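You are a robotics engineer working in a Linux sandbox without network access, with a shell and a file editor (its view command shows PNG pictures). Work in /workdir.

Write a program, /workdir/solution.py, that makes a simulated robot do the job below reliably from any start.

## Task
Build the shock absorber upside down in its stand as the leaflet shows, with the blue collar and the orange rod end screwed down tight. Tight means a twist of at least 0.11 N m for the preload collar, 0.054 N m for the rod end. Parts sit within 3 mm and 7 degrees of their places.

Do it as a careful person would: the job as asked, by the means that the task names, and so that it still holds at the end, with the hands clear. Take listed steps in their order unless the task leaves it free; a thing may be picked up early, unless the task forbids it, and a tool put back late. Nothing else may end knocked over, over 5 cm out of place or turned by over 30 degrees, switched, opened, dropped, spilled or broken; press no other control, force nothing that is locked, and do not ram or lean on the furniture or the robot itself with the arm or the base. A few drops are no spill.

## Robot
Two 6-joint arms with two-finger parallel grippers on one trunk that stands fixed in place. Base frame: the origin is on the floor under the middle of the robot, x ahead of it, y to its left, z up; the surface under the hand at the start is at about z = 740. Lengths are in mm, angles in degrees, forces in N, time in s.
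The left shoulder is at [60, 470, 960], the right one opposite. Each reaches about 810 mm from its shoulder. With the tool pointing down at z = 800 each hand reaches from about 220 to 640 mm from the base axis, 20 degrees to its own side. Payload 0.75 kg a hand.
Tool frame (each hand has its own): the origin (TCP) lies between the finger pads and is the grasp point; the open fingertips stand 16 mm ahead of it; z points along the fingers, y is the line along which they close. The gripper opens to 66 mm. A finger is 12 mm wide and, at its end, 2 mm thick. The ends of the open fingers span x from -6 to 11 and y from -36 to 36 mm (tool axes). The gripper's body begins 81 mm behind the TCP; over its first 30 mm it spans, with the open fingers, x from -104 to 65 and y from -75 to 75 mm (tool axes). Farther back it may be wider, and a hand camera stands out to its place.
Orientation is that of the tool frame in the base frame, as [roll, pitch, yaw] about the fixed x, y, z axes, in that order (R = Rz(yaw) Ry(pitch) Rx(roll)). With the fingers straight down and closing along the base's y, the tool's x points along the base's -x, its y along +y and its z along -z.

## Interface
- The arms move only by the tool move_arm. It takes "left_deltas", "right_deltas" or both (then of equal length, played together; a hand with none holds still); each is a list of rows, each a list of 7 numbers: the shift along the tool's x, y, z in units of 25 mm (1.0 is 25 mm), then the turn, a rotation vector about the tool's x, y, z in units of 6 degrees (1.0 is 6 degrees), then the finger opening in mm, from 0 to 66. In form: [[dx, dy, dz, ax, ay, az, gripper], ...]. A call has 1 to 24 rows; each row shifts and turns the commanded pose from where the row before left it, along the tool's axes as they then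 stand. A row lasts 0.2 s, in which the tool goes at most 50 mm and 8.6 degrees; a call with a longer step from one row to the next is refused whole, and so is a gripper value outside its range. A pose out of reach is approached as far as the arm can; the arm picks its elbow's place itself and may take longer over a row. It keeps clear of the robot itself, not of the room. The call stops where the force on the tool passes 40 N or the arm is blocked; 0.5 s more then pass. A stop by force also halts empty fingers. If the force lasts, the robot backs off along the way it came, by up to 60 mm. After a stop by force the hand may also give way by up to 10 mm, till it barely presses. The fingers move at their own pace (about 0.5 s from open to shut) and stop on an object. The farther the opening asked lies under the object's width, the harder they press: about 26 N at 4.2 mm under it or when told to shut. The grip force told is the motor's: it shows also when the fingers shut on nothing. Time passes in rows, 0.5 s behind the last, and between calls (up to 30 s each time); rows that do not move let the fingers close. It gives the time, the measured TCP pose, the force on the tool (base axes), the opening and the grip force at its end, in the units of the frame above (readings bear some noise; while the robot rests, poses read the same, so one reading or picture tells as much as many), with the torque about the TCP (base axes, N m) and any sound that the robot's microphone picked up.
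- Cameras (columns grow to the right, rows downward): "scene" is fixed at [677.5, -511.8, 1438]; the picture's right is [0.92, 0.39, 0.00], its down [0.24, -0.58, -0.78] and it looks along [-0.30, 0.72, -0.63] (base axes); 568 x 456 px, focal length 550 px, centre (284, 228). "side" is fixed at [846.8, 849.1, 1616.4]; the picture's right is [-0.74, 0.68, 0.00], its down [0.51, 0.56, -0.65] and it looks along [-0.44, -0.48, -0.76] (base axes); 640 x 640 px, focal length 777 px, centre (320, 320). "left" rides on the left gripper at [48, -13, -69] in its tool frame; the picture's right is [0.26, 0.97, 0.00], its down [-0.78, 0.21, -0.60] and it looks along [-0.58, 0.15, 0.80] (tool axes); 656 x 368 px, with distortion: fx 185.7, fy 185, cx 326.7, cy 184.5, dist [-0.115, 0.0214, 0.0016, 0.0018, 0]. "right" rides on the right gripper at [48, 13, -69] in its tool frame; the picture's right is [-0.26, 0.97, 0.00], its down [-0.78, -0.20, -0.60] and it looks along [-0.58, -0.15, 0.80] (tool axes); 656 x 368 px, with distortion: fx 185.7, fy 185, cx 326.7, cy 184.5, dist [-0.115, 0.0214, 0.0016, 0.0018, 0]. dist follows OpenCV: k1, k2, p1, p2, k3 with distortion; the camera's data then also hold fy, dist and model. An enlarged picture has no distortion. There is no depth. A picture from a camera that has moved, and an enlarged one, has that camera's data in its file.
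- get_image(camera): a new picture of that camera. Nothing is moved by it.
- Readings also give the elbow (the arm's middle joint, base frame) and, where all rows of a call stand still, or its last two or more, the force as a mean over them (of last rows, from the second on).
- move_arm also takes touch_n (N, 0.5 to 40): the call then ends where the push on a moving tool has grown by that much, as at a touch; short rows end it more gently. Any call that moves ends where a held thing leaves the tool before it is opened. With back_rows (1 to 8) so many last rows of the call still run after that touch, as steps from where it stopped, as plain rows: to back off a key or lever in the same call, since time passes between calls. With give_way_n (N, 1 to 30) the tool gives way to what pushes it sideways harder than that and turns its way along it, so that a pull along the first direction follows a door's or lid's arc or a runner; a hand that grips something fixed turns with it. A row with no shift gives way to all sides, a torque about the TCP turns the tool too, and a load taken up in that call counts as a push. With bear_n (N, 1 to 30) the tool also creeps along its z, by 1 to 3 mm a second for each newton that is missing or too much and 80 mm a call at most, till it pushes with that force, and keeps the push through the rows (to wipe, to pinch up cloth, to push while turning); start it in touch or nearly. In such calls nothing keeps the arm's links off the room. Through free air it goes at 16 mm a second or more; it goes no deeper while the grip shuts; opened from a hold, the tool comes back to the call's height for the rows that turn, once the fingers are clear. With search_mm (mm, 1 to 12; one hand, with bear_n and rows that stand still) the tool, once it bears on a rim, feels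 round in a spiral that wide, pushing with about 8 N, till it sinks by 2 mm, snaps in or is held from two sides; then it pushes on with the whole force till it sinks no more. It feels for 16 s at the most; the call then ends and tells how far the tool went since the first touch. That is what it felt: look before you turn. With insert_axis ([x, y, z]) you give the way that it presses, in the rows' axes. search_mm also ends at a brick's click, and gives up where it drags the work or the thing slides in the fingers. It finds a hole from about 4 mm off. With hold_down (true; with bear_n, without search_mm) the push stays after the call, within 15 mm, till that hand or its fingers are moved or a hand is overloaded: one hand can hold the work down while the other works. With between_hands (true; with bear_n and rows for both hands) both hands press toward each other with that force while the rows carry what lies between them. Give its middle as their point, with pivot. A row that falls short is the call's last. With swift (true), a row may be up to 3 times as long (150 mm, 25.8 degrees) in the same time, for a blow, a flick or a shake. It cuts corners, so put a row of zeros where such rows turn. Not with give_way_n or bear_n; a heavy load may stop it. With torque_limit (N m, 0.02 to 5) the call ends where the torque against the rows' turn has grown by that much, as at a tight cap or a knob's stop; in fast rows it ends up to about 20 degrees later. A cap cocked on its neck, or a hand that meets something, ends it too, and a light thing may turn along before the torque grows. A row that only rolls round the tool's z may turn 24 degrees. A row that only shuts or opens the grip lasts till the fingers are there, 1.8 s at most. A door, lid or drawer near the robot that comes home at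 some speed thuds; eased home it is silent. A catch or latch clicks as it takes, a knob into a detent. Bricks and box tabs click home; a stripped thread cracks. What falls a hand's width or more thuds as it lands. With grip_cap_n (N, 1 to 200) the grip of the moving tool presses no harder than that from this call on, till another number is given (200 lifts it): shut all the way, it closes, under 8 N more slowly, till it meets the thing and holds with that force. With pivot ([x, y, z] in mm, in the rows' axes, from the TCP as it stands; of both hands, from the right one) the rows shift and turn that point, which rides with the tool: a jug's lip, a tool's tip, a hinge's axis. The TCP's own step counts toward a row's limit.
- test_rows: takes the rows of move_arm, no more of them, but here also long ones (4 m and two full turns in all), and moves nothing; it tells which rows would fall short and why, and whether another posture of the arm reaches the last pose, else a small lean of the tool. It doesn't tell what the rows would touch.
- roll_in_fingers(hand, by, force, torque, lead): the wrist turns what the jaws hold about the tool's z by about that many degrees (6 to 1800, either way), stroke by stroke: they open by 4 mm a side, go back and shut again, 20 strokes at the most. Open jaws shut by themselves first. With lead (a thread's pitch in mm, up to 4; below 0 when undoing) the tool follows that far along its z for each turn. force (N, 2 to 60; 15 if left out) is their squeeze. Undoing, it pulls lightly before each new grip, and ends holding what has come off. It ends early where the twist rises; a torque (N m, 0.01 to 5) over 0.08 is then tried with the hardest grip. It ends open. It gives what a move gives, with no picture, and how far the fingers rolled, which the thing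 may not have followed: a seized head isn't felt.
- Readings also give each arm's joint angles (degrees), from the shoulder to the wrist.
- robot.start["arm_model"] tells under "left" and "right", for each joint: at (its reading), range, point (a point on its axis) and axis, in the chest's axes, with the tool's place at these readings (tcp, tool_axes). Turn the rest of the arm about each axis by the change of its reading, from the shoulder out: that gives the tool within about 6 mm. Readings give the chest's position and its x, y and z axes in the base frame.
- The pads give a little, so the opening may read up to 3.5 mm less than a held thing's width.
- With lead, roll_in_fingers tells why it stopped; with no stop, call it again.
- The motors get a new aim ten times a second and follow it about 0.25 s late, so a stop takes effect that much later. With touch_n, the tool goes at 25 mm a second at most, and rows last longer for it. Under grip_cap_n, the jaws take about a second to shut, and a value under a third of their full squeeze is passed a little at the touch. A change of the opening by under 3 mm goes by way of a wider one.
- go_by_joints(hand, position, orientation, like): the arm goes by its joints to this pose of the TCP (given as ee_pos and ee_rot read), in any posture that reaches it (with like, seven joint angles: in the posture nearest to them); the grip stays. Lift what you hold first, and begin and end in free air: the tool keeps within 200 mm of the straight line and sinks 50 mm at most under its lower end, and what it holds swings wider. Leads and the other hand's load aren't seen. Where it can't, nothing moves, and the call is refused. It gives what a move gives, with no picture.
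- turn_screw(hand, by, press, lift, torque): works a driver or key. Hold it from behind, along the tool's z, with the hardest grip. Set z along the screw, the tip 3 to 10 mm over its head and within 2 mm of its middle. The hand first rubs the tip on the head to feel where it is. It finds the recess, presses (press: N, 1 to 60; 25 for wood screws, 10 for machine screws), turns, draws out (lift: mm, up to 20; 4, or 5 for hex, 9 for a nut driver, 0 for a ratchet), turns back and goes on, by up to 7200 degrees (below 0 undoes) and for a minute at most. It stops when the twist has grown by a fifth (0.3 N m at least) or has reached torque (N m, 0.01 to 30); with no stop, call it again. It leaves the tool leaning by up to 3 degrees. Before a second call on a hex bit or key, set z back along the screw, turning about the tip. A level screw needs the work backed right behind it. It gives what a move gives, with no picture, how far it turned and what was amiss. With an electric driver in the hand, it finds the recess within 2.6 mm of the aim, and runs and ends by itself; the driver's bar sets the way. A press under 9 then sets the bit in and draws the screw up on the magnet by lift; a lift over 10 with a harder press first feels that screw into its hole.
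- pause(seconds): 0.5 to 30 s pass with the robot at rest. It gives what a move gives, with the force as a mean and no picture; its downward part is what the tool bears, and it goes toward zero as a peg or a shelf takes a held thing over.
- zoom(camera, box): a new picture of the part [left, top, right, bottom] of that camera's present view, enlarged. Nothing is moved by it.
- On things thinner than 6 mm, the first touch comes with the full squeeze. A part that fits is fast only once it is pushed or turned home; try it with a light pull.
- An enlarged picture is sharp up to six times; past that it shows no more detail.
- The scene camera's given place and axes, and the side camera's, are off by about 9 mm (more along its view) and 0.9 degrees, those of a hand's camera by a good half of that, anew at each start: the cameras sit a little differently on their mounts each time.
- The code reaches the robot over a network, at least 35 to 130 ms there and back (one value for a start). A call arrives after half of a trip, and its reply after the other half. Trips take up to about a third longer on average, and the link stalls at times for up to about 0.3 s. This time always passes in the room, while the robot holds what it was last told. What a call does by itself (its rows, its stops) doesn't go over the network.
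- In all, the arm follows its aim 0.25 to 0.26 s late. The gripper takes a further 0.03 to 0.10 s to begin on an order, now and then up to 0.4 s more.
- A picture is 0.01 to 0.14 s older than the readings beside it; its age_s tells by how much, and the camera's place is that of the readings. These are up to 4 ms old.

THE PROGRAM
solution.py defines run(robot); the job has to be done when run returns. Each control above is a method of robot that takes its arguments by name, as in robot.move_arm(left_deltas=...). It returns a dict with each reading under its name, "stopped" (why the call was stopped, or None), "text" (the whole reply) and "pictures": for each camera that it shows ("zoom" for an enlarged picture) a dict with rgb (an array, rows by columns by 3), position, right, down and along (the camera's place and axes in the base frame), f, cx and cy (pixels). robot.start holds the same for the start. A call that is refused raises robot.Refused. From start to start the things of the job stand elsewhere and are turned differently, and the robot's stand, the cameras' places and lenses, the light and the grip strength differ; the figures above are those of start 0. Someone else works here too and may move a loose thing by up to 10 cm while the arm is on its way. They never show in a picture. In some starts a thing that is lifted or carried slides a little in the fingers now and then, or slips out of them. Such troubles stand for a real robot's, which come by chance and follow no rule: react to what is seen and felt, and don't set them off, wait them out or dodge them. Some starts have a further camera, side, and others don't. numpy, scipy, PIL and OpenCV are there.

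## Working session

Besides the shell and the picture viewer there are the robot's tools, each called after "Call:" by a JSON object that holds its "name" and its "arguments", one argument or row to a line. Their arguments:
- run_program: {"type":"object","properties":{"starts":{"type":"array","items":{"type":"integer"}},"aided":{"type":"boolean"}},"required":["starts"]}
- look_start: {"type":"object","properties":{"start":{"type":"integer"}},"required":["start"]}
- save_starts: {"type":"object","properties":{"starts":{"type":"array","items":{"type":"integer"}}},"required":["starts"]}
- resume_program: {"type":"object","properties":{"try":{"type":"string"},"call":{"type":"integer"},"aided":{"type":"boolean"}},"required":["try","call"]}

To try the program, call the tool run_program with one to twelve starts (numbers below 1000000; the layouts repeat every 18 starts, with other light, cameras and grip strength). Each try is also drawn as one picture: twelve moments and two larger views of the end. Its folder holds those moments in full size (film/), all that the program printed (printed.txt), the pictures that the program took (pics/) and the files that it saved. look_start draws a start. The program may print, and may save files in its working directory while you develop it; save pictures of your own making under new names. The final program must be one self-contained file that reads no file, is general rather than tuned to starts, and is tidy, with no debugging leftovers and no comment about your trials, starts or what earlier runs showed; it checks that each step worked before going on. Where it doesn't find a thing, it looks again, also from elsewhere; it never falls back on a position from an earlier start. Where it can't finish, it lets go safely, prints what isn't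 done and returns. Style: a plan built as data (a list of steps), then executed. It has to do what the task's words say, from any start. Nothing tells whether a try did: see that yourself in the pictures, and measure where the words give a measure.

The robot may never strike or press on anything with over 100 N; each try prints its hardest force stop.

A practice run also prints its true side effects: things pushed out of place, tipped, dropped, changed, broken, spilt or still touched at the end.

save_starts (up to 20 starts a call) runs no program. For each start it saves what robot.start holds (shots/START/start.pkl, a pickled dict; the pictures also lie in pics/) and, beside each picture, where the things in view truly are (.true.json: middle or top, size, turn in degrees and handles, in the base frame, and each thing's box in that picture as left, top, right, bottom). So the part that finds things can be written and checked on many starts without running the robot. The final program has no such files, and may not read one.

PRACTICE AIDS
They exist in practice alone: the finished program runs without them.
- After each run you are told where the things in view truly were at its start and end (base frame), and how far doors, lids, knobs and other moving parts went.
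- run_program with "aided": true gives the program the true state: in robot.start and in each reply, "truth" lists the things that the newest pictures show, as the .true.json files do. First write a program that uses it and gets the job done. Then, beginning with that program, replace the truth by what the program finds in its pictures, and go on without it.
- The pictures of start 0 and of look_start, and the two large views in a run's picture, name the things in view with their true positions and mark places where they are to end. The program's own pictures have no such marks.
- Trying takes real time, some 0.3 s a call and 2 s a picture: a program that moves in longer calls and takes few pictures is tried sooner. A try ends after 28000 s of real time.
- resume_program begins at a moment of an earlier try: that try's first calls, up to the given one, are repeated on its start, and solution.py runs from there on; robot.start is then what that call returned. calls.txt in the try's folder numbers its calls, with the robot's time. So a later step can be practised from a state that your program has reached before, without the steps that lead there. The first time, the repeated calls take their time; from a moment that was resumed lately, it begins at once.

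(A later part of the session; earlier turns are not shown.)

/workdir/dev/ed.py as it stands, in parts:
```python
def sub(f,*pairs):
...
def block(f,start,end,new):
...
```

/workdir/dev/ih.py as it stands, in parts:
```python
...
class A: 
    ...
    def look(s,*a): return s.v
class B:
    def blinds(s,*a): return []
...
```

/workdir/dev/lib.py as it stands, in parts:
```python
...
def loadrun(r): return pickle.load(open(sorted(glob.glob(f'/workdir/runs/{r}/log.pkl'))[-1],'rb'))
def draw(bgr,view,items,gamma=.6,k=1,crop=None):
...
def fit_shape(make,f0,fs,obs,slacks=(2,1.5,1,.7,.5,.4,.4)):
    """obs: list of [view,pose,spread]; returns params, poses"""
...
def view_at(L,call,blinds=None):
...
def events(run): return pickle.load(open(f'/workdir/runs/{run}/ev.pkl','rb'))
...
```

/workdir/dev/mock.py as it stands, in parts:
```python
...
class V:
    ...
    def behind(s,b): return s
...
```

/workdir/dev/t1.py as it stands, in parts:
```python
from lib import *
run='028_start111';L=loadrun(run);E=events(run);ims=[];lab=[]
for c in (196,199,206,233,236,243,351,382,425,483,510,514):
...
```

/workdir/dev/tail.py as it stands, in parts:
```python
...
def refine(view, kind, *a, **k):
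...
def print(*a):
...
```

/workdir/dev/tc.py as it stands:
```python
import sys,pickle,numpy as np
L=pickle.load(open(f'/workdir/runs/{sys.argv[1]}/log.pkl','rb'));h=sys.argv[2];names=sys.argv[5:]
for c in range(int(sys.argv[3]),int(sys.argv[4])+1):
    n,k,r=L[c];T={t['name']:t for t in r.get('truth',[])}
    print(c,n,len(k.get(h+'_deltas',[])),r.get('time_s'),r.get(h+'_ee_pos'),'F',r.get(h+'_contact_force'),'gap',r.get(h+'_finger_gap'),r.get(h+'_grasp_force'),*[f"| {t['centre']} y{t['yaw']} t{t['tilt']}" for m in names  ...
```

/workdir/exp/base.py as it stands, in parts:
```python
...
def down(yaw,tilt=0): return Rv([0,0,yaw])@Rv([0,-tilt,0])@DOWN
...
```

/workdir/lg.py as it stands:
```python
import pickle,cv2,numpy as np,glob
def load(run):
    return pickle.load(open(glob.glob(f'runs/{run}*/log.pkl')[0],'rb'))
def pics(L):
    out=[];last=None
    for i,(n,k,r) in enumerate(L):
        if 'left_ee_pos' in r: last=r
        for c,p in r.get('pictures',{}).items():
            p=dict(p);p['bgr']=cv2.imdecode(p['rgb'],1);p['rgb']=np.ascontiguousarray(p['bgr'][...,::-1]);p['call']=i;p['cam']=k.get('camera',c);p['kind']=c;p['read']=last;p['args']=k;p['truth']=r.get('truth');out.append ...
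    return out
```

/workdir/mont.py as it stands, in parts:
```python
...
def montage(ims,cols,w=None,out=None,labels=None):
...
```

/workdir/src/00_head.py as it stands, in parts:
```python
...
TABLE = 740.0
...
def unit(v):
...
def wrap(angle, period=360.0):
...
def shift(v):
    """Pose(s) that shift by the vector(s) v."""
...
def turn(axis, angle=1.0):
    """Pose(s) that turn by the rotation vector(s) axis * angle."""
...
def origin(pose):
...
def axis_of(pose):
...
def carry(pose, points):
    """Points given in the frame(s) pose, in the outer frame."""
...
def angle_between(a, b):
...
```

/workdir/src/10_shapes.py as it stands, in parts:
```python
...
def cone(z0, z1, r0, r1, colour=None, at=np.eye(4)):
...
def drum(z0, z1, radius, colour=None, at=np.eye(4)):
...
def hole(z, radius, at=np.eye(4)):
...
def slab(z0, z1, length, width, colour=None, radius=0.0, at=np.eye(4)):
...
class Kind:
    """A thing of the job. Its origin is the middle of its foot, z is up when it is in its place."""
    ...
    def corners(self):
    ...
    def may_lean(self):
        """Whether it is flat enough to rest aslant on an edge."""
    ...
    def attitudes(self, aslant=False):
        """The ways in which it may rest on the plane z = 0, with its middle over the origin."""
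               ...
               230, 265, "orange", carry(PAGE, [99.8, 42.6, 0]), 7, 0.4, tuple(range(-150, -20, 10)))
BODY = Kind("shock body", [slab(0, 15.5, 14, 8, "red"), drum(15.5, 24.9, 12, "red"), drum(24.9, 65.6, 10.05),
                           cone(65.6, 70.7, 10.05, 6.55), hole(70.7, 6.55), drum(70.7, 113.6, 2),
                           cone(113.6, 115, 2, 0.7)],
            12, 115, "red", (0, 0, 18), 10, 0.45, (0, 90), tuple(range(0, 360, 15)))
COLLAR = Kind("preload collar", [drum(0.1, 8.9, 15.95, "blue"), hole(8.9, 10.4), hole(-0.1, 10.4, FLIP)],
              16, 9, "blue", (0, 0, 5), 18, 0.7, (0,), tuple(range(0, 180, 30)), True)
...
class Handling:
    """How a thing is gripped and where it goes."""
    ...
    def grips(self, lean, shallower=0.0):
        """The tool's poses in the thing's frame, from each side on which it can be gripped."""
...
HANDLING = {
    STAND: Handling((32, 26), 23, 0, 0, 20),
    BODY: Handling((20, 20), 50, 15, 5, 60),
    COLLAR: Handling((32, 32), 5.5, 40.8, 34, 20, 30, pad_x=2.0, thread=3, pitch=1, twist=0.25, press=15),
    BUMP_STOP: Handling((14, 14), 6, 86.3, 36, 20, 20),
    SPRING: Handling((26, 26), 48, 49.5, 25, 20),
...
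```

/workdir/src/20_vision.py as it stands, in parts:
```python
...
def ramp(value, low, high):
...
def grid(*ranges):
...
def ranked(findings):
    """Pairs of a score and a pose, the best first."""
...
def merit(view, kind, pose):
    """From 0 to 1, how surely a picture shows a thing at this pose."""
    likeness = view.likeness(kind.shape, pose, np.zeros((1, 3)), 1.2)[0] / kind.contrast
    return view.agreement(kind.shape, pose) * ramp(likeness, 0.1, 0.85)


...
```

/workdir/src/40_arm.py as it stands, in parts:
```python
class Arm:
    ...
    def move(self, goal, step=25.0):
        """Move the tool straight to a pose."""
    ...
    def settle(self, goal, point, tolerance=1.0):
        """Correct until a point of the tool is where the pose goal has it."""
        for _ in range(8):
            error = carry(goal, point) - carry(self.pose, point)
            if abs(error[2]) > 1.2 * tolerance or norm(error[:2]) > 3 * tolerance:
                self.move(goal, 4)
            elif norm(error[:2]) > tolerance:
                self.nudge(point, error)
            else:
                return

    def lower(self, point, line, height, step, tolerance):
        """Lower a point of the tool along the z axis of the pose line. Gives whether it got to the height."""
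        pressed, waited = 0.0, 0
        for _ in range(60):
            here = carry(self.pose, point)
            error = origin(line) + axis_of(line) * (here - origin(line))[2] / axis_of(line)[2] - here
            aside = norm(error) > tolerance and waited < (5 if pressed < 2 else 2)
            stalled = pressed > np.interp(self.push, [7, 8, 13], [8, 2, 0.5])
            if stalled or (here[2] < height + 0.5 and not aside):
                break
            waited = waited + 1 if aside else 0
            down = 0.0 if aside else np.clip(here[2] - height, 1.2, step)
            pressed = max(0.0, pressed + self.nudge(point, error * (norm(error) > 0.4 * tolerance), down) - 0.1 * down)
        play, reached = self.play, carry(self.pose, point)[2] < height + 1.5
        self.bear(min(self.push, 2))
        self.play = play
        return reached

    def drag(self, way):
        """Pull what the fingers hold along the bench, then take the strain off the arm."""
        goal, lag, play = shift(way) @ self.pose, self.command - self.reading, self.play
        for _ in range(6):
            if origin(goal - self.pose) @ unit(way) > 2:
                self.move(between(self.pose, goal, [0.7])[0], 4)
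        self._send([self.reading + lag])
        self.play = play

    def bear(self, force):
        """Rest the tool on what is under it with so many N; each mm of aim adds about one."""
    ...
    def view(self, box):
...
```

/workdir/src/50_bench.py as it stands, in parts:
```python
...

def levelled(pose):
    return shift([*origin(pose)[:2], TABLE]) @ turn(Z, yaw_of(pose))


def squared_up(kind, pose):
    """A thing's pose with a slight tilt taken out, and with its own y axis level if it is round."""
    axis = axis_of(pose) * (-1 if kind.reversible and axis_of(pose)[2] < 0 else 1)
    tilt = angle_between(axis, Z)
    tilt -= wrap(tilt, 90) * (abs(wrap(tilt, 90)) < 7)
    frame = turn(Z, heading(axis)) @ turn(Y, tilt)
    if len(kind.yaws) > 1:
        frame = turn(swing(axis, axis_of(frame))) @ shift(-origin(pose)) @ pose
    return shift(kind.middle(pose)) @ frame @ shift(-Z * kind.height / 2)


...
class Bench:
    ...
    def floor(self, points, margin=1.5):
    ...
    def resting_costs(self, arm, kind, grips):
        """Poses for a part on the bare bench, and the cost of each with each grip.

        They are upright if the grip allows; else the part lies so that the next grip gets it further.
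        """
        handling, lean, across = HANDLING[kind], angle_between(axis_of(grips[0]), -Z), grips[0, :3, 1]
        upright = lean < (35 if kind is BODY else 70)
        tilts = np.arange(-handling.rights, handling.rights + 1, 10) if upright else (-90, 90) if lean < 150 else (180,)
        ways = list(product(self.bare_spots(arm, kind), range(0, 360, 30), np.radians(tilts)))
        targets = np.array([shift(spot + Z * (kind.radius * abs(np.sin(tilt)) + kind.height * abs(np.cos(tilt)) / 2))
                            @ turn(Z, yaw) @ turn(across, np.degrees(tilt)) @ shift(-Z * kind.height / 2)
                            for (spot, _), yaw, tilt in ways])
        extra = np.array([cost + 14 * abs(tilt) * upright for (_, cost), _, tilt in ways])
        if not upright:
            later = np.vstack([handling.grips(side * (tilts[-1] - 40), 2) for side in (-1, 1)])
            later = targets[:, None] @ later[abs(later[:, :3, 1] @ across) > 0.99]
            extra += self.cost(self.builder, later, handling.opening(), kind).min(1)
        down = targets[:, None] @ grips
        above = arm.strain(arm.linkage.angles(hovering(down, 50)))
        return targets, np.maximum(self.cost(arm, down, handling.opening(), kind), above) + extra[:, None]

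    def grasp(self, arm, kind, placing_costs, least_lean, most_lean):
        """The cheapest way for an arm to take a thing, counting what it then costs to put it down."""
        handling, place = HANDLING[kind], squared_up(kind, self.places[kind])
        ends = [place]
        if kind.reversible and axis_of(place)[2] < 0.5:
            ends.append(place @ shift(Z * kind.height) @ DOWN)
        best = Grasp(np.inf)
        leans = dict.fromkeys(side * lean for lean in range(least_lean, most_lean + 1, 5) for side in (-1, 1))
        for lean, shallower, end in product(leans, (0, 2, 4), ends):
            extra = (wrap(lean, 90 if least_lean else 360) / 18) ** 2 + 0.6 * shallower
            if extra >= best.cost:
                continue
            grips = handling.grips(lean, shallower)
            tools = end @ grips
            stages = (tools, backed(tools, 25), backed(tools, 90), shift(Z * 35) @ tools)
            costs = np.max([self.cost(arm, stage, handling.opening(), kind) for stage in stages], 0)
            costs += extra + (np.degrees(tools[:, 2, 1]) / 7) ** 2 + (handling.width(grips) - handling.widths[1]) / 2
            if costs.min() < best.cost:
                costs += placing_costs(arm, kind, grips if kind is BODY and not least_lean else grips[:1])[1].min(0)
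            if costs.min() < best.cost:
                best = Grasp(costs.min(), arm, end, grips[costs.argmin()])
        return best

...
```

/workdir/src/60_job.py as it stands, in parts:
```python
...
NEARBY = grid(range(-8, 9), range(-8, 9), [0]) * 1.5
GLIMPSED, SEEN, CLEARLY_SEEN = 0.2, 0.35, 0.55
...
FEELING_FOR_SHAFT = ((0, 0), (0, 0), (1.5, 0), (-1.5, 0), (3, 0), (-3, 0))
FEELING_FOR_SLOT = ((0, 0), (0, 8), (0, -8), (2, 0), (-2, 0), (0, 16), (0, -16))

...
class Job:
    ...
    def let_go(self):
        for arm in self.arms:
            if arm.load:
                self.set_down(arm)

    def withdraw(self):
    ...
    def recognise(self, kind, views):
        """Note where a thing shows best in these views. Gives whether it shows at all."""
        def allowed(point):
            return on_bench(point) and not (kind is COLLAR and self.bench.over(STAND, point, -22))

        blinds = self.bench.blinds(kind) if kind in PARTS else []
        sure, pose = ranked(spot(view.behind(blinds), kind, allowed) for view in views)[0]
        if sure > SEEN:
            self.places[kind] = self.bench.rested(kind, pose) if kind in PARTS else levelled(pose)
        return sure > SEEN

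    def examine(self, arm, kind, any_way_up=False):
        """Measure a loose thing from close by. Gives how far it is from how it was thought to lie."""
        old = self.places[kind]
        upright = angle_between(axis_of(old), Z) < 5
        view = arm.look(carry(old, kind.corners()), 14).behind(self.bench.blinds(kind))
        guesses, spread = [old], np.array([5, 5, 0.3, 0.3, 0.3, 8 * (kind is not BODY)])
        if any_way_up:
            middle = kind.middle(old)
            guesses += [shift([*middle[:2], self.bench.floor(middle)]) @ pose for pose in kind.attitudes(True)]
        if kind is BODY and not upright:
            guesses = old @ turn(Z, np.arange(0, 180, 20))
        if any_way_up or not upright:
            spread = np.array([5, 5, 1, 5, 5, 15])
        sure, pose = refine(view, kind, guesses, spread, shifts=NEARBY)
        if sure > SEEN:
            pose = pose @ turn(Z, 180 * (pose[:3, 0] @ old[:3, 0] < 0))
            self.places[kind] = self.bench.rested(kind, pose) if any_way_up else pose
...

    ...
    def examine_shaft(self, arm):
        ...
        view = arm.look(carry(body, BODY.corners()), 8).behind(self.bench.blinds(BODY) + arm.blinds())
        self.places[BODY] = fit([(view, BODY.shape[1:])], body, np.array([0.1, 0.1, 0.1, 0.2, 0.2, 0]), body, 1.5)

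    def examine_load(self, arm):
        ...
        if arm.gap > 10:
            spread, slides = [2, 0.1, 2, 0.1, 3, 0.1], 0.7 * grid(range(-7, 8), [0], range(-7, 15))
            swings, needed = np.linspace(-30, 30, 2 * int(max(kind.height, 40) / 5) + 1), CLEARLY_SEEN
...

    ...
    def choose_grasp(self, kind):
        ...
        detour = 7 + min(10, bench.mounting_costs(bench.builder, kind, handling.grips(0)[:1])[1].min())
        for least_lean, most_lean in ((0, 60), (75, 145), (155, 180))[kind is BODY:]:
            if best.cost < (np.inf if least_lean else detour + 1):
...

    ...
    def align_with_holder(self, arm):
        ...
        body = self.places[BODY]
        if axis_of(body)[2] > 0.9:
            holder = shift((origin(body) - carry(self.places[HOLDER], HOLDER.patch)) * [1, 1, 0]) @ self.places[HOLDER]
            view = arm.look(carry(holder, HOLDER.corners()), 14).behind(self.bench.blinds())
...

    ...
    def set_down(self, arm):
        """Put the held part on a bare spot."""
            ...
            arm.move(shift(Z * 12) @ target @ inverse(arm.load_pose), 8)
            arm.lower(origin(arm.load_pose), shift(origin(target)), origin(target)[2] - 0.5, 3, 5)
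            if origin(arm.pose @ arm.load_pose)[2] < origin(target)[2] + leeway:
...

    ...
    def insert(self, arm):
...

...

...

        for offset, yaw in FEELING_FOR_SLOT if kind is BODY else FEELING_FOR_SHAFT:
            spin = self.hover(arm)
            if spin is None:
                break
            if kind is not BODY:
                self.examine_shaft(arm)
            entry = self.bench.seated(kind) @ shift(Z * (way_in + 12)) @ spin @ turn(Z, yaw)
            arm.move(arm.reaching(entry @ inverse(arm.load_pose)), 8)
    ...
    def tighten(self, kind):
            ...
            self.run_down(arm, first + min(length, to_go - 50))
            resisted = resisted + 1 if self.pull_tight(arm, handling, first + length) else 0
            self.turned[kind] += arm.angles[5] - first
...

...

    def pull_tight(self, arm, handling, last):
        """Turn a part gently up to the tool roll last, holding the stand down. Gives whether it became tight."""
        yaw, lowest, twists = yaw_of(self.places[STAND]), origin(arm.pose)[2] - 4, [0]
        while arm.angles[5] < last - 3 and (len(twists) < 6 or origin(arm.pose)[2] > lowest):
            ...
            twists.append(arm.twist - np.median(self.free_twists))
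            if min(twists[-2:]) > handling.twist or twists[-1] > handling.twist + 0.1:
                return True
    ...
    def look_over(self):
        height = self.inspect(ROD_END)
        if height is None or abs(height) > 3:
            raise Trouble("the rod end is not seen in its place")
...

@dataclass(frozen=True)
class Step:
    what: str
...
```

View /workdir/v/a.jpg

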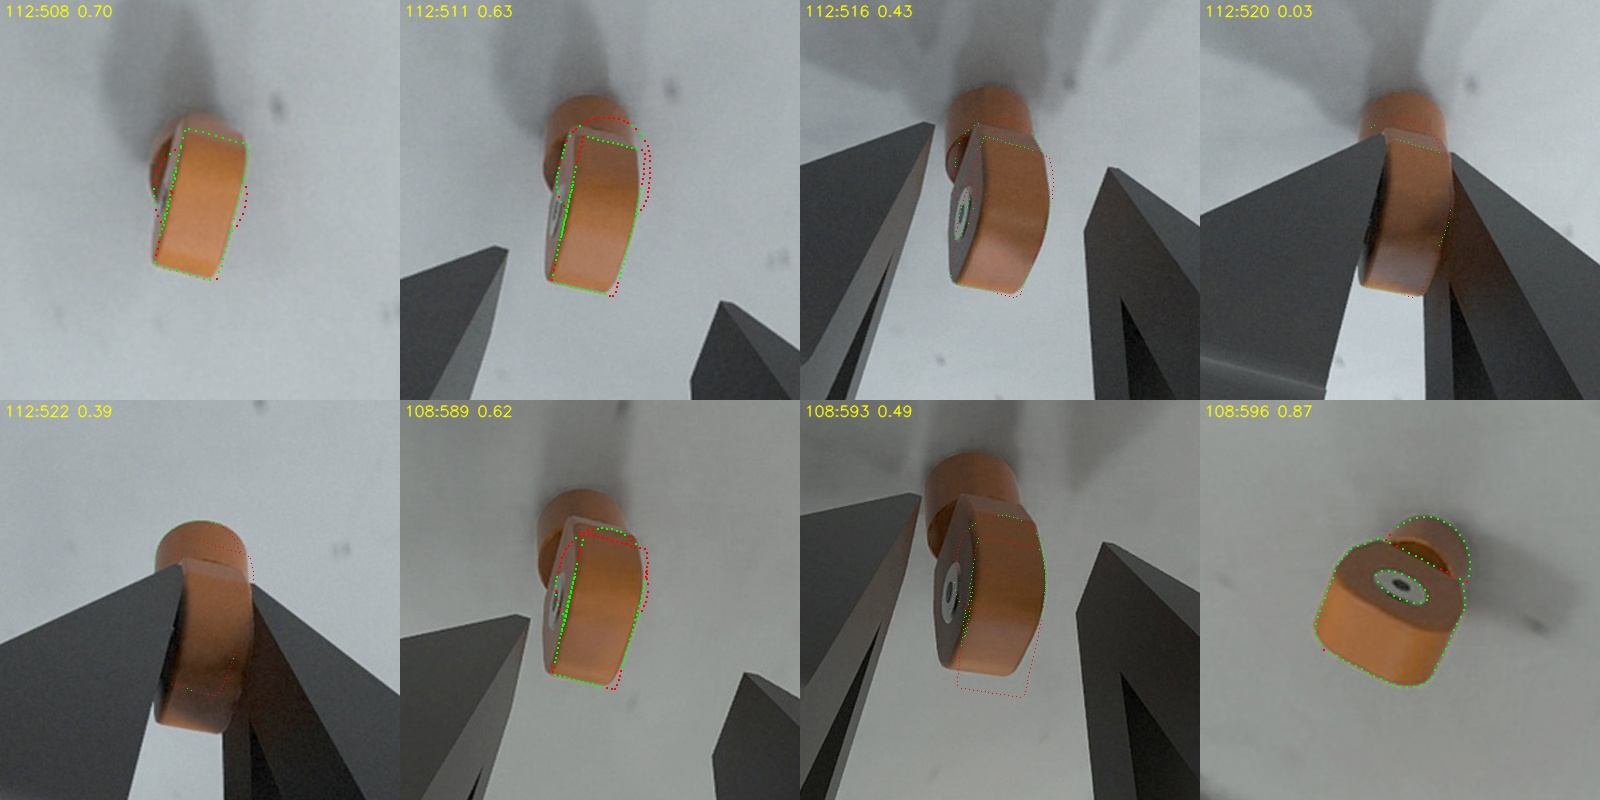

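```bash
cd /workdir/dev; export OMP_NUM_THREADS=1 OPENBLAS_NUM_THREADS=1; cat standpath.py; python standpath.py 028 | cut -c1-420
```

```text
from lib import *
for d in sorted(glob.glob(f'/workdir/runs/{sys.argv[1]}_start*')):
    L=pickle.load(open(d+'/log.pkl','rb'));o=[];last=None
    steps=[(int(l[:4]),l.split('STEP')[1].split('  t=')[0]) for l in open(d+'/trace.txt') if ' STEP ' in l]
    T=[(i,np.r_[t['centre'][:2],t['yaw']]) for i,l in enumerate(L) for t in l[2].get('truth',[]) if t['name']=='shock stand']
    for c,w in steps[4:]:
        v=[t for i,t in T if i<=c][-1]-T[0][1];o.append(f'{norm(v[:2]):.0f}/{wrap(v[2]):.0f}')
    print(d[-8:],*o)
start108 0/0 0/0 0/0 19/-15 19/-15 19/-15 19/-15 19/-15 19/-17 19/-17
start110 0/0 0/0 0/0 0/0
start111 0/0 0/0 0/0
start112 62/-2 62/-2 62/-2 62/-6 62/-6 62/-6 62/-6 62/-6 61/-6 61/-6
start113 0/0 0/0 0/0 7/-10 7/-10 7/-10 7/-10 7/-10 6/-12 6/-12 6/-12
start114 0/0 0/0 0/0 0/-5 0/-5 0/-5 0/-5 0/-5 1/-7 1/-7
start116 0/0 0/0 0/0 3/-3 3/-3 3/-3 3/-3 3/-3 3/-4 3/-4
start118 0/0 0/0 0/0 1/-4 1/-4 1/-4 1/-4 1/-4 1/-6 1/-6
start119 0/0 0/0 0/0 1/-3 1/-3 1/-3 1/-3 1/-3 1/-6 1/-6
start121 35/0 35/0 35/0 29/-7 29/-7 29/-7 29/-7 29/-7 29/-7 29/-7
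start122 50/-1 50/-1 50/-1 49/-5 49/-5 49/-5 49/-5 49/-5 50/-5 50/-5
start123 0/0 0/0 0/0 4/-7 4/-7 3/-7 4/-7 4/-7 3/-8 3/-8
```

```bash
cd /workdir/dev; export OMP_NUM_THREADS=1 OPENBLAS_NUM_THREADS=1; awk '/STEP bring/,/STEP put the shock/' ../runs/028_start122/trace.txt | cut -c1-170; python tc.py 028_start122 left 92 106 stand | grep -v zoom | cut -c1-140; awk '/STEP bring/,/STEP put the shock/' ../runs/028_start121/trace.txt | grep drag | cut -c1-170;  grep -h drag ../runs/02[57]*/trace.txt; awk '/STEP screw the pre/,/STEP put the bump/' ../runs/028_start108/trace.txt | grep -v "settle\|see pre" | cut -c1-200
```

```text
  79 STEP bring the stand within reach  t=132 real=408 cpu=60
  79     grasp stand 1.6 left direct=True lean 15 q [-56. -30.  60.   7.  74.  23.]
  81     travel left [348.  62. 861.] err [ 0.7 -1.7  1.3] q [-58. -33.  47.   7.  89.  23.]
  82       see stand 0.99 [343.9  90.  755.5] y98.4 t0.1 | err [2.9 6.  0.5] y-82 t0
  82     grasp stand 1.5 left direct=True lean 15 q [-56. -30.  60.   7.  74.  23.]
  83     travel left [348.  61. 861.] err [-2.1  1.7 -3.2] q [-57. -33.  48.   6.  89.  24.]
  85       see stand 0.99 [343.2  90.4 755.7] y98.3 t0.1 | err [2.2 6.4 0.7] y-82 t0
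  86       settle [ 0.5 -0.  10.3] [ 0.4 -1.1 -0.7] ang 0.3 F2
  95       settle [-0.9 -2.3  2.7] [ 0.2  2.  -2.3] [ 0.5  1.6 -2.3] [-0.9  1.  -1.3] [-1.2 -0.  -0.5] [ 1.4 -1.9  0.8] [-0.1  0.7  2. ] [ 0.9 -0.7  1.3] [ 0.  -1.   0.6]
  96       see stand 0.99 [342.9  90.3 755.8] y98.3 t0.1 | err [1.9 6.3 0.8] y-82 t0
  97       settle [ 0.4 -1.   0.5] [ 0.  -0.2  0.3] ang 0.3 F2
  98       grip left 0 -> 24.4
  98       drag from [343.4  86.1 774.2]
 105       drag [-18.  -31.2   0. ] to [312.9  46.  774.2]
 108       see stand 0.99 [313.1  50.4 755.6] y97.4 t0.0 | err [3.1 5.4 0.6] y-83 t0
 108 STEP put the shock body into the stand  t=205 real=493 cpu=63
92 move_arm 4 183.8 [341.6, 74.1, 776.0] F [1.5, -1.8, -3.2] gap 40.0 0.1 | [341.0, 84.0, 755.0] y-82.0 t0
93 move_arm 4 185.2 [340.3, 76.6, 777.1] F [-1.0, 0.8, -2.8] gap 40.0 0.0 | [341.0, 84.0, 755.0] y-82.0 t0
94 move_arm 3 186.6 [341.2, 75.3, 776.4] F [4.5, -7.3, -3.1] gap 40.0 0.2 | [341.0, 84.0, 755.0] y-82.0 t0
95 move_arm 3 187.8 [340.2, 74.9, 775.7] F [-0.7, 1.6, 2.8] gap 40.0 0.0 | [341.0, 84.0, 755.0] y-82.0 t0
97 move_arm 4 189.3 [339.9, 75.7, 775.5] F [-0.9, 1.1, 1.8] gap 40.0 0.1 | [341.0, 84.0, 755.0] y-82.0 t0
98 move_arm 1 190.5 [339.6, 77.6, 774.7] F [-1.7, 2.6, 4.5] gap 24.4 32.5 | [341.0, 84.0, 755.0] y-82.0 t0
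99 move_arm 9 193.7 [335.5, 64.9, 774.4] F [-3.4, 12.5, 1.0] gap 24.4 32.4 | [337.0, 72.0, 755.0] y-82.0 t0
100 move_arm 7 195.6 [329.1, 54.1, 774.5] F [1.8, 5.1, 3.7] gap 24.4 32.3 | [331.0, 61.0, 755.0] y-81.0 t0
101 move_arm 4 197.0 [324.0, 49.6, 774.7] F [1.7, 3.2, 0.2] gap 24.6 32.1 | [325.0, 57.0, 755.0] y-82.0 t0
102 move_arm 3 198.2 [323.4, 48.7, 774.8] F [4.7, 0.7, -0.6] gap 24.6 32.0 | [325.0, 56.0, 755.0] y-82.0 t0
103 move_arm 3 199.4 [323.0, 48.1, 774.8] F [7.2, -1.6, 0.9] gap 24.4 32.5 | [325.0, 55.0, 755.0] y-82.0 t0
104 move_arm 3 200.6 [308.2, 38.4, 774.9] F [1.0, 0.9, -4.1] gap 24.4 32.0 | [310.0, 46.0, 755.0] y-83.0 t0
105 move_arm 1 201.4 [308.0, 38.1, 774.8] F [-0.5, 0.8, 2.9] gap 24.4 31.9 | [310.0, 45.0, 755.0] y-83.0 t0
106 move_arm 1 202.3 [307.8, 38.4, 774.8] F [-1.5, 2.6, 1.6] gap 54.4 0.0 | [310.0, 45.0, 755.0] y-83.0 t0
 104       drag from [466.5   5.2 777.8]
 108       drag [-18.   31.2   0. ] to [447.6  34.8 777.8]
  91       drag from [344.2  81.7 773.2]
  95       drag [-10.4 -38.6   0. ] to [336.7  43.9 772.8]
  95       drag from [468.    4.9 775.7]
 100       drag [-20.   34.6   0. ] to [445.9  37.3 776. ]
  98       drag from [356.4 218.2 774.7]
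 102       drag [ 10.4 -38.6   0. ] to [367.2 179.8 773.7]
 223 STEP screw the preload collar tight  t=377 real=799 cpu=94
 225     travel left [352. 241. 915.] err [0.2 0.2 1.4] q [ -38.  -71.   97.    0.   63. -151.]
 226       see stand 0.92 [353.  241.5 754. ] y163.1 t0.0 | err [ 1.   4.5 -1. ] y163 t0
 229       see stand 0.94 [351.6 241.7 755.4] y163.1 t0.0 | err [-0.4  4.7  0.4] y163 t0
 232       grip left 0 -> 30.4
 235     wind False 0 rel 174.0 z 787.0 stand 163.0 gap 30.4 -151:0.01/2 -42:0.11/2 68:0.04/2 159:0.01/2
 238       see stand 0.93 [351.9 241.9 755.4] y162.9 t0.0 | err [-0.1  4.9  0.4] y163 t0
 240       grip left 0 -> 30.4
 243     wind False 310 rel -135.0 z 787.0 stand 163.0 gap 30.4 -151:-0.01/2 -42:0.06/-0 68:0.02/1 159:0.01/1
 246       see stand 0.93 [351.8 242.  755.4] y163.0 t0.0 | err [-0.2  5.   0.4] y163 t0
 249       grip left 0 -> 30.8
 253     wind False 621 rel -83.0 z 785.0 stand 163.0 gap 30.8 -150:-0.01/1 -41:-0.04/6 69:-0.02/4 160:0.05/6
 258       see stand 0.93 [351.9 241.7 755.6] y162.9 t0.0 | err [-0.1  4.7  0.6] y163 t0
 260       grip left 0 -> 30.8
 267       see stand 0.98 [352.  241.9 755.6] y163.0 t0.0 | err [-0.   4.9  0.6] y163 t0
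 271       see stand 0.98 [351.8 241.9 755.7] y163.0 t0.0 | err [-0.2  4.9  0.7] y163 t0
 271     wind False 931 rel 132.0 z 785.0 stand 163.0 gap 30.0 -150:0.01/2 -52:-0.01/9 -44:0.08/15 -36:0.08/15 -28:0.11/17 -20:0.07/14 -12:0.13/14
 275       see stand 0.94 [350.6 242.6 755.4] y161.8 t0.0 | err [-0.4  4.6  0.4] y162 t0
 279       grip left 0 -> 30.8
 288       see stand 0.95 [350.6 242.6 755.7] y161.6 t0.0 | err [-0.4  4.6  0.7] y162 t0
 290       see stand 0.95 [350.6 242.6 755.7] y161.6 t0.0 | err [-0.4  4.6  0.7] y162 t0
 292       see stand 0.94 [350.6 242.6 755.7] y161.6 t0.0 | err [-0.4  4.6  0.7] y162 t0
 294       see stand 0.87 [350.4 242.8 755.8] y161.7 t0.0 | err [-0.6  4.8  0.8] y162 t0
 296       see stand 0.76 [350.8 242.7 755.7] y161.6 t0.0 | err [-0.2  4.7  0.7] y162 t0
 296     wind False 1069 rel 121.0 z 785.0 stand 162.0 gap 29.2 -152:-0.03/-3 -146:0.18/14 -143:0.31/15 -140:0.17/15 -137:0.25/14 -134:0.14/13
 300       see stand 0.93 [348.6 245.8 755.6] y158.4 t0.0 | err [-0.4  3.8  0.6] y159 t0
 304       grip left 0 -> 30.0
 311       see stand 0.93 [348.6 246.2 755.6] y158.4 t0.0 | err [-0.4  5.2  0.6] y159 t0
 317       see stand 0.91 [348.7 246.1 755.5] y158.3 t0.0 | err [-0.3  5.1  0.5] y159 t0
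 321       see stand 0.78 [348.6 246.1 755.8] y158.3 t0.0 | err [-0.4  5.1  0.8] y159 t0
 325       see stand 0.63 [348.6 246.1 755.8] y158.4 t0.0 | err [-0.4  5.1  0.8] y159 t0
 325     wind False 1088 rel 121.0 z 785.0 stand 159.0 gap 28.5 -153:-0.04/-3 -147:0.08/11 -140:0.25/10 -137:0.27/12 -132:0.15/12 -130:0.20/11
 329       see stand 0.91 [346.9 249.3 755.6] y155.5 t0.0 | err [-0.1  4.3  0.6] y156 t0
 332       grip left 0 -> 30.0
 338       see stand 0.94 [346.5 249.5 755.5] y156.0 t0.0 | err [-0.5  4.5  0.5] y156 t0
 344       see stand 0.80 [347.3 249.7 755.7] y155.0 t0.0 | err [-0.7  4.7  0.7] y155 t0
 350       see stand 0.62 [347.4 249.5 755.6] y154.9 t0.0 | err [-0.6  4.5  0.6] y155 t0
 354       see stand 0.59 [347.3 249.7 755.7] y155.0 t0.0 | err [-0.7  4.7  0.7] y155 t0
 354     wind False 1111 rel 121.0 z 785.0 stand 155.0 gap 28.1 -150:0.06/-2 -143:0.09/11 -135:0.10/9 -128:0.33/6 -125:0.23/12 -122:0.19/13
 358       see stand 0.93 [346.1 254.9 755.8] y150.5 t0.0 | err [0.1 4.9 0.8] y151 t0
 361       grip left 0 -> 30.4
 368       see stand 0.95 [345.9 255.1 755.4] y150.6 t0.0 | err [-0.1  5.1  0.4] y151 t0
 374       see stand 0.92 [346.1 255.1 755.6] y150.6 t0.0 | err [0.1 5.1 0.6] y151 t0
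 375     wind True 1139 rel 121.0 z 785.0 stand 151.0 gap 29.6 -152:-0.03/-3 -144:0.07/10 -137:0.19/10 -134:0.28/16 -131:0.30/16
 378 STEP put the bump stop on  t=520 real=1088 cpu=98
```

```bash
cd /workdir/dev; export OMP_NUM_THREADS=1 OPENBLAS_NUM_THREADS=1; grep -h "grasp shock body" ../runs/02[578]*/trace.txt | grep "direct=True" | awk '{print $6,$9}' | sort | uniq -c | paste -sd' '; cat > t3.py <<'EOF'
from lib import *
run='028_start111';L=loadrun(run);E=events(run)
def make(f):
    return [slab(f[0], f[1], f[2], f[3], "red"), drum(f[1], f[4], 12, "red"), drum(f[4], 65.6, 10.05),
            cone(65.6, 70.7, 10.05, 6.55), hole(70.7, 6.55), drum(70.7, 113.6, 2), cone(113.6, 115, 2, 0.7)]+[hole(f[3]/2+.05,f[6],shift(Z*f[5])@turn(X,s)) for s in (-90,90)]
f0=[1,15.5,14,8,24.9,7.5,3.2]
K=replace(BODY,shape=make(f0));obs=[]
calls=(196,199,206,233,262,351,382,425,483,510,390,399)
for c in calls:
    e=max([e for e in E if e['call']==c],key=lambda e:e['merit']);v=view_at(L,c,e['blinds']);P=e['pose']
    m,P=refine(v,K,P@turn(Z,np.arange(0,180,15)),np.array([5,5,1,5,5,15]));obs.append([v,P,np.array([2,2,2,2,2,10])])
f,Ps=fit_shape(make,f0,[2,2,1,1,2,2,1],obs);print(f)
ims=[draw(o[0].bgr,o[0],[(make(f),P)],.7,crop=(carry(P,Z*18),28,266)) for o,P in zip(obs,Ps)]
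montage(ims,6,266,'/workdir/v/a.jpg',[str(c) for c in calls])
EOF
python t3.py
```

```text
      6 left 0       6 left 10       5 left 15      11 left 20       6 left 25      10 left 30       8 left 5       1 left 60       6 right 10       3 right 20       3 right 25      15 right 30       1 right 60
[ 0.54 15.02 14.02  7.81 24.25  5.63  2.75]
```

View /workdir/v/a.jpg

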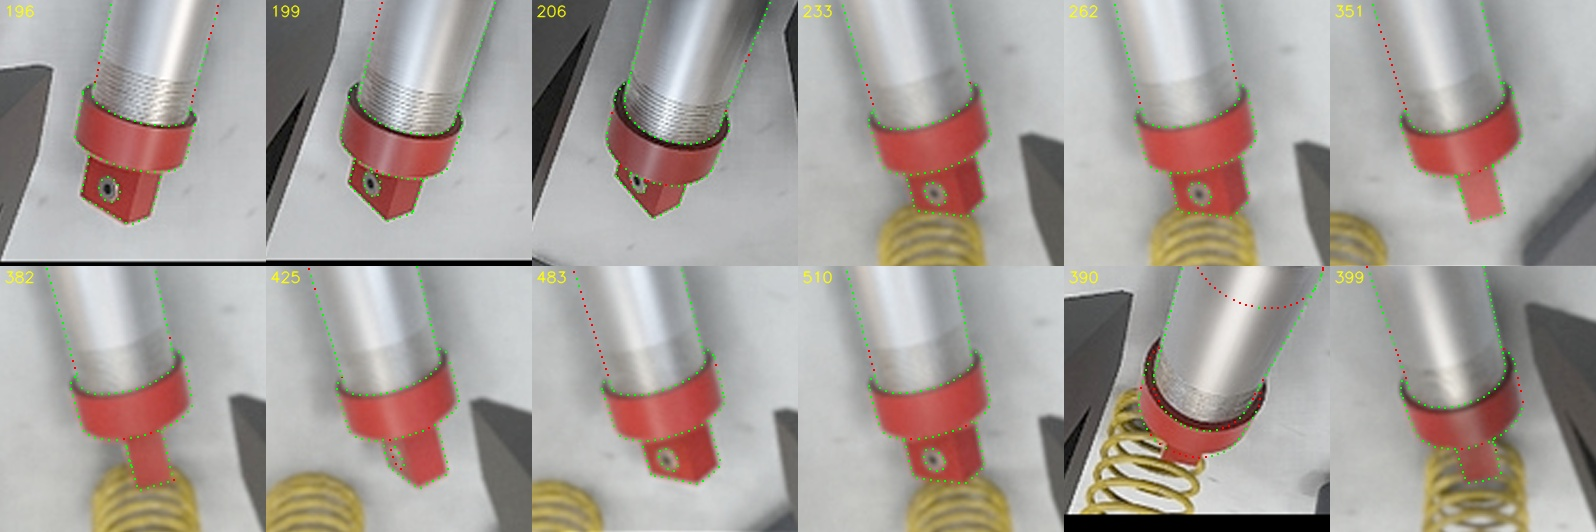

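```bash
cd /workdir/dev; export OMP_NUM_THREADS=1 OPENBLAS_NUM_THREADS=1; cat ed.py; cat > e1.py <<'EOF'
from ed import *
block('10','BODY = Kind(','COLLAR = Kind(','''TAB = [slab(0.5, 15, 14, 7.8, "red")] + [hole(3.95, 2.75, shift(Z * 5.6) @ turn(X, side)) for side in (-90, 90)]
DAMPER = [drum(15, 24.4, 12, "red"), drum(24.4, 65.6, 10.05), cone(65.6, 70.7, 10.05, 6.55), hole(70.7, 6.55),
          drum(70.7, 113.6, 2), cone(113.6, 115, 2, 0.7)]
BODY = Kind("shock body", TAB + DAMPER, 12, 115, "red", (0, 0, 18), 10, 0.45, (0, 90), tuple(range(0, 360, 15)))
''')
sub('10',('BODY: Handling((20, 20), 50, 15, 5, 60)','BODY: Handling((20, 20), 50, 15, 5, 40)'))
sub('20',('''    """From 0 to 1, how surely a picture shows a thing at this pose."""
    likeness = view.likeness(kind.shape, pose, np.zeros((1, 3)), 1.2)[0] / kind.contrast
    return view.agreement(kind.shape, pose) * ramp(likeness, 0.1, 0.85)
''','''    """From 0 to 1, how surely a picture shows a thing at this pose. A clear outline makes up for pale colours."""
    likeness = view.likeness(kind.shape, pose, np.zeros((1, 3)), 1.2)[0] / kind.contrast
    agreement = view.agreement(kind.shape, pose)
    return agreement * ramp(likeness, 0.1, np.interp(agreement, [0.48, 0.68], [0.85, 0.35]))
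'''))
sub('40',('''            error = carry(goal, point) - carry(self.pose, point)
            if abs(error[2])''','''            error = carry(goal, point) - carry(self.pose, point)
            if self.push > 6.5:     # the fingertips have met what lies under them
                goal = shift(Z * max(0, 1.3 - error[2])) @ goal
                self.ease()
                self.move(goal, 4)
            elif abs(error[2])'''),
('''        play, reached = self.play, carry(self.pose, point)[2] < height + 1.5
        self.bear(min(self.push, 2))
        self.play = play
        return reached
''','''        reached = carry(self.pose, point)[2] < height + 1.5
        self.ease()
        return reached

    def ease(self):
        """Take back the push that has built up while the tool was held up."""
        play = self.play
        self.bear(min(self.push, 2))
        self.play = play
'''),
('if origin(goal - self.pose) @ unit(way) > 2:','if origin(goal - self.pose) @ unit(way) > 6:'))
sub('50',('''    tilt -= wrap(tilt, 90) * (abs(wrap(tilt, 90)) < 7)
''','''    tilt -= wrap(tilt, 90) * (abs(wrap(tilt, 90)) < 7 or tilt < 15 and kind.height < 30 and not kind.may_lean())
'''),
('upright = lean < (35 if kind is BODY else 70)','upright = lean < 70'),
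('''            later = np.vstack([handling.grips(side * (tilts[-1] - 40), 2) for side in (-1, 1)])''',
 '''            later = np.vstack([handling.grips(lean, 2) for lean in leans(kind, tilts[-1] - 35, tilts[-1] - 35)])'''),
('''        leans = dict.fromkeys(side * lean for lean in range(least_lean, most_lean + 1, 5) for side in (-1, 1))
        for lean, shallower, end in product(leans, (0, 2, 4), ends):''','''        for lean, shallower, end in product(leans(kind, least_lean, most_lean), (0, 2, 4), ends):'''),
('''                costs += placing_costs(arm, kind, grips if kind is BODY and not least_lean else grips[:1])[1].min(0)''',
 '''                keyed = kind is BODY and placing_costs == self.mounting_costs
                costs += placing_costs(arm, kind, grips if keyed else grips[:1])[1].min(0)'''),
('''@dataclass
class Grasp:''','''def leans(kind, least, most):
    """The hand's angles to a thing's axis; on a lying body, those from which the camera sees the tab."""
    angles = dict.fromkeys(side * lean for lean in range(least, most + 1, 5) for side in (-1, 1))
    return [angle for angle in angles if kind is not BODY or angle <= HANDLING[BODY].lean]


@dataclass
class Grasp:'''))
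block('60','        upright = angle_between(axis_of(old), Z) < 5\n','        if sure > SEEN:\n            pose = pose @ turn','''        view = arm.look(carry(old, kind.corners()), 14).behind(self.bench.blinds(kind))
        guesses = list(old @ turn(Z, np.arange(0, 180, 20))) if kind is BODY and not upright(old) else [old]
        if any_way_up:
            middle = kind.middle(old)
            guesses += [shift([*middle[:2], self.bench.floor(middle)]) @ pose for pose in kind.attitudes(True)]

        def spread(guess):
            firm = upright(guess) and not (any_way_up and kind.may_lean())
            return np.array([5, 5, 0.3, 0.3, 0.3, 8 * (kind is not BODY)] if firm else [5, 5, 1, 5, 5, 15])

        sure, pose = ranked(refine(view, kind, [guess], spread(guess), shifts=NEARBY) for guess in guesses)[0]
''')
sub('50',('def levelled(pose):','''def upright(pose):
    return angle_between(axis_of(pose), Z) < 5


def levelled(pose):'''),
('upright = lean < 70','stands = lean < 70'),('if upright else (-90','if stands else (-90'),('abs(tilt) * upright','abs(tilt) * stands'),('        if not upright:\n','        if not stands:\n'))
sub('60',('BODY.shape[1:]','DAMPER'),
('''            spread, slides = [2, 0.1, 2, 0.1, 3, 0.1], 0.7 * grid(range(-7, 8), [0], range(-7, 15))''',
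 '''            spread = [2, 0.1, 2, 0.1, 3, 0.1]
            slides = 0.7 * grid(range(-7, 8), [0], range(-7, 32 if kind.height > 30 else 15))'''),
('((0, 60), (75, 145), (155, 180))[kind is BODY:]:','((0, 60), (75, 145), (155, 180)):'),
('''        if axis_of(body)[2] > 0.9:
''','''        if axis_of(body)[2] > 0.9 and origin(body)[2] > TABLE + 3:
'''),
('origin(target)[2] - 0.5, 3, 5)','origin(target)[2] - 0.5, 3, 15)'),
('''        if kind is not BODY:
            self.set_down(arm)
''','''        self.set_down(arm)
'''),
('abs(height) > 3','abs(height) > 7'),
('self.pull_tight(arm, handling, first + length) else 0','self.pull_tight(arm, handling, first + length, to_go) else 0'),
('''    def pull_tight(self, arm, handling, last):
        """Turn a part gently up to the tool roll last, holding the stand down. Gives whether it became tight."""
''','''    def pull_tight(self, arm, handling, last, to_go):
        """Turn a part gently up to the tool roll last, holding the stand down. Gives whether it became tight.

        Once the thread is used up, less margin is asked for, since weak fingers slide first.
        """
        enough = handling.twist * (0.75 if to_go < 0 else 1)
'''),
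('min(twists[-2:]) > handling.twist or twists[-1] > handling.twist + 0.1','min(twists[-2:]) > enough or twists[-1] > enough + 0.1'))
EOF
python e1.py; python lint.py | grep -v unused; cat mock.py; cat d6.py
```

```text
def sub(f,*pairs):
    import glob
    f=glob.glob('/workdir/src/'+f+'*')[0] if '/' not in f else f
    s=open(f).read()
    for a,b in pairs:
        assert a in s,(f,a);s=s.replace(a,b)
    open(f,'w').write(s)
def block(f,start,end,new):
    import glob
    f=glob.glob('/workdir/src/'+f+'*')[0]
    s=open(f).read();a=s.index(start);b=s.index(end,a+1) if end else len(s)
    open(f,'w').write(s[:a]+new+s[b:])
# whole plan on an ideal robot with vision stubbed: finds crashes and planning dead ends
import lib
from scene import *
import traceback
class V:
    def __init__(s): s.blinds=[]
    def behind(s,b): return s
    def boldness(s,a,b,c): return np.zeros(len(c))
class Gap(float):
    def __sub__(s,o): return 0.
class M:
    Refused=KeyboardInterrupt;start=st
    def __init__(s): s.P={h:read_pose(st,h) for h in ('left','right')};s.g={h:66. for h in s.P};s.rows=0;s.calls=0;s.kind=STAND;s.tw=0
    def move_arm(s,left_deltas=None,right_deltas=None,**k):
        h='left' if left_deltas else 'right';s.calls+=1;K=s.J.arms[h=='right'].linkage
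        for r in left_deltas or right_deltas:
            r=np.array(r);assert norm(r[:3])<=2 and (norm(r[3:6])*6<=8.6 or (not r[:5].any() and abs(r[5])<=4)),r
            s.P[h]=s.P[h]@shift(r[:3]*25)@turn(r[3:6]*6);s.g[h]=r[6] or Gap(HANDLING[s.kind].widths[1]-1);s.rows+=1
            q=K.angles(s.P[h]);assert ((q>K.low)&(q<K.high)).all() and q[2]>5,q
            if not r[6] and not r[:5].any(): s.tw+=r[5]*6
        o={'stopped':None,'text':''};H=HANDLING[s.kind]
        for h,P in s.P.items(): o.update({h+'_ee_pos':origin(P),h+'_ee_rot':Rotation.from_matrix(P[:3,:3]).as_euler('xyz',degrees=True),h+'_finger_gap':s.g[h],h+'_contact_force':[0,0,0],h+'_ft_torque':[0,0,.5*(H.pitch>0 and s.tw>H.winding())]})
        return o
Arm.PLAY=Arm.PLAY*float(os.environ.get("P",0));Arm.view=lambda s,b:V();Arm.bear=lambda s,f:None
lib.refine=lambda v,k,g,*a,**kw:(.5 if 'axes' in kw else .9,g[len(g)//2 if len(a)>3 else 0]);lib.fit=lambda s,p,*a:p
_r=Bench.route;HI=[]
def route(s,a,g): p=_r(s,a,g);HI.append(round(origin(a.linkage.pose(p))[:,2].max()-max(origin(g)[2],origin(a.pose)[2])));return p
Bench.route=route
def go(s,prep=None,upto=None):
    J,B,A=scene(s);m=M();m.J=J;t0=time.time();HI.clear()
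    if prep: prep(J,B)
    for a in A:a.robot=m;a.snags.append(shift([300,0,1500]))
    for step in PLAN:
        if step.action in (Job.calibrate,Job.survey): continue
        if step.arguments and m.kind is not step.arguments[0]:
            if m.kind is upto: break
            m.kind=step.arguments[0];m.tw=0
        try:
            if not perform(m,J,replace(step,tries=2)): print(s,'FAILED',step.what);return False
        except Exception: print(s,traceback.format_exc()[-900:]);return False
    print(s,'ok calls',m.calls,'rows',m.rows,'cpu',round(time.time()-t0),'detours',[h for h in HI if h>70],flush=True);return True
if __name__=='__main__':
    for s in eval(sys.argv[1]): go(s)
from mock import *
rng=np.random.default_rng(int(sys.argv[1]))
_c=Job.take
def tk(s,k): g=_c(s,k);SEQ.append(desc(g)) if k is KK else 0;return g
Job.take=tk
for k,R in ((BODY,turn(X,90)@turn(Z,40)),(BODY,turn(X,90)),(BODY,turn(X,90)@turn(Z,100)),(SEAT,FLIP),(SEAT,FLIP),(SPRING,turn(X,90)),(BUMP_STOP,turn(X,90)),(ROD_END,turn(X,90)),(ROD_END,turn(X,97))):
    SEQ=[];KK=k
    def prep(J,B):
        for p in PARTS[:PARTS.index(k)]: B.places[p]=B.seated(p);B.built.append(p)
        free=B.CELLS[(B.room>30)&(B.CELLS[:,0]>280)&(B.CELLS[:,0]<480)&(abs(B.CELLS[:,1])<250)&~np.any([B.over(k,B.CELLS,40) for k in B.places],0)];c=free[rng.integers(len(free))]
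        B.places[k]=B.rested(k,shift(c+Z*6)@turn(Z,rng.uniform(0,360))@R@shift(-Z*k.height/2))
    PLAN[:]=[Step('up',Job.raise_hands),Step(k.name,Job.mount,(k,))]
    go(rng.integers(18),prep);print('   ',k.name,SEQ,flush=True)
```

```bash
cd /workdir/dev; export OMP_NUM_THREADS=1 OPENBLAS_NUM_THREADS=1; cat > e2.py <<'EOF'
from ed import *
sub('60',('FEELING_FOR_SLOT = ((0, 0), (0, 8), (0, -8), (2, 0), (-2, 0), (0, 16), (0, -16))',
'FEELING_FOR_SLOT = ((0, 0), (0, 8), (0, -8), (2, 0), (-2, 0), *((0, yaw) for yaw in (22, -22, 45, -45, 68, -68, 90)))'),
('''        for offset, yaw in FEELING_FOR_SLOT if kind is BODY else FEELING_FOR_SHAFT:
''','''        last_yaw = 0
        for offset, yaw in FEELING_FOR_SLOT if kind is BODY else FEELING_FOR_SHAFT:
            arm.load_pose, last_yaw = arm.load_pose @ turn(Z, yaw - last_yaw), yaw
'''),(' @ spin @ turn(Z, yaw)',' @ spin'))
EOF
python e2.py; sed -i 's/^for k,R in (\(.*\)):$/CASES=(\1)\nif len(sys.argv)>2: CASES=CASES[:3]*3\nfor k,R in CASES:/' d6.py; (python d6.py 1 b > /tmp/a.txt 2>&1 & python d6.py 2 b > /tmp/b.txt 2>&1; wait); cat /tmp/a.txt /tmp/b.txt | cut -c1-200
```

```text
8 ok calls 54 rows 405 cpu 13 detours []
    shock body ['lR22.8(l60)', 'l0.1(l0)']
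0 ok calls 63 rows 548 cpu 16 detours []
    shock body ['rR24.4(l40)', 'l0.2(l5)']
4 ok calls 60 rows 465 cpu 16 detours [84]
    shock body ['rR20.8(l50)', 'l0.4(l5)']
4 ok calls 58 rows 453 cpu 15 detours [84]
    shock body ['rR21.0(l50)', 'l0.3(l0)']
11 ok calls 57 rows 438 cpu 15 detours []
    shock body ['rR24.0(l60)', 'l0.3(l0)']
15 ok calls 36 rows 310 cpu 8 detours []
    shock body ['l16.4(l40)']
14 ok calls 61 rows 521 cpu 21 detours [86]
    shock body ['rR44.6(l55)', 'r3.0(l15)']
2 ok calls 57 rows 444 cpu 10 detours []
    shock body ['lR28.3(l60)', 'l0.1(l0)']
17 ok calls 57 rows 436 cpu 15 detours [87]
    shock body ['rR36.7(l60)', 'l0.4(l10)']
15 ok calls 35 rows 305 cpu 7 detours []
    shock body ['l15.9(l40)']
7 ok calls 58 rows 458 cpu 14 detours []
    shock body ['rR22.0(l40)', 'l0.1(l0)']
6 ok calls 58 rows 482 cpu 15 detours []
    shock body ['rR22.8(l40)', 'l0.2(l5)']
17 ok calls 59 rows 470 cpu 16 detours []
    shock body ['rR32.9(l50)', 'l0.6(l10)']
10 ok calls 35 rows 290 cpu 9 detours [71]
    shock body ['l8.2(l40)']
5 ok calls 59 rows 466 cpu 14 detours [114]
    shock body ['rR23.3(l50)', 'l0.1(l0)']
13 ok calls 58 rows 493 cpu 16 detours []
    shock body ['lR48.0(l60)', 'l1.8(l15)']
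17 ok calls 57 rows 449 cpu 15 detours [87]
    shock body ['rR39.5(l60)', 'l0.3(l10)']
16 ok calls 56 rows 440 cpu 10 detours []
    shock body ['lR23.7(l55)', 'l0.1(l0)']
```

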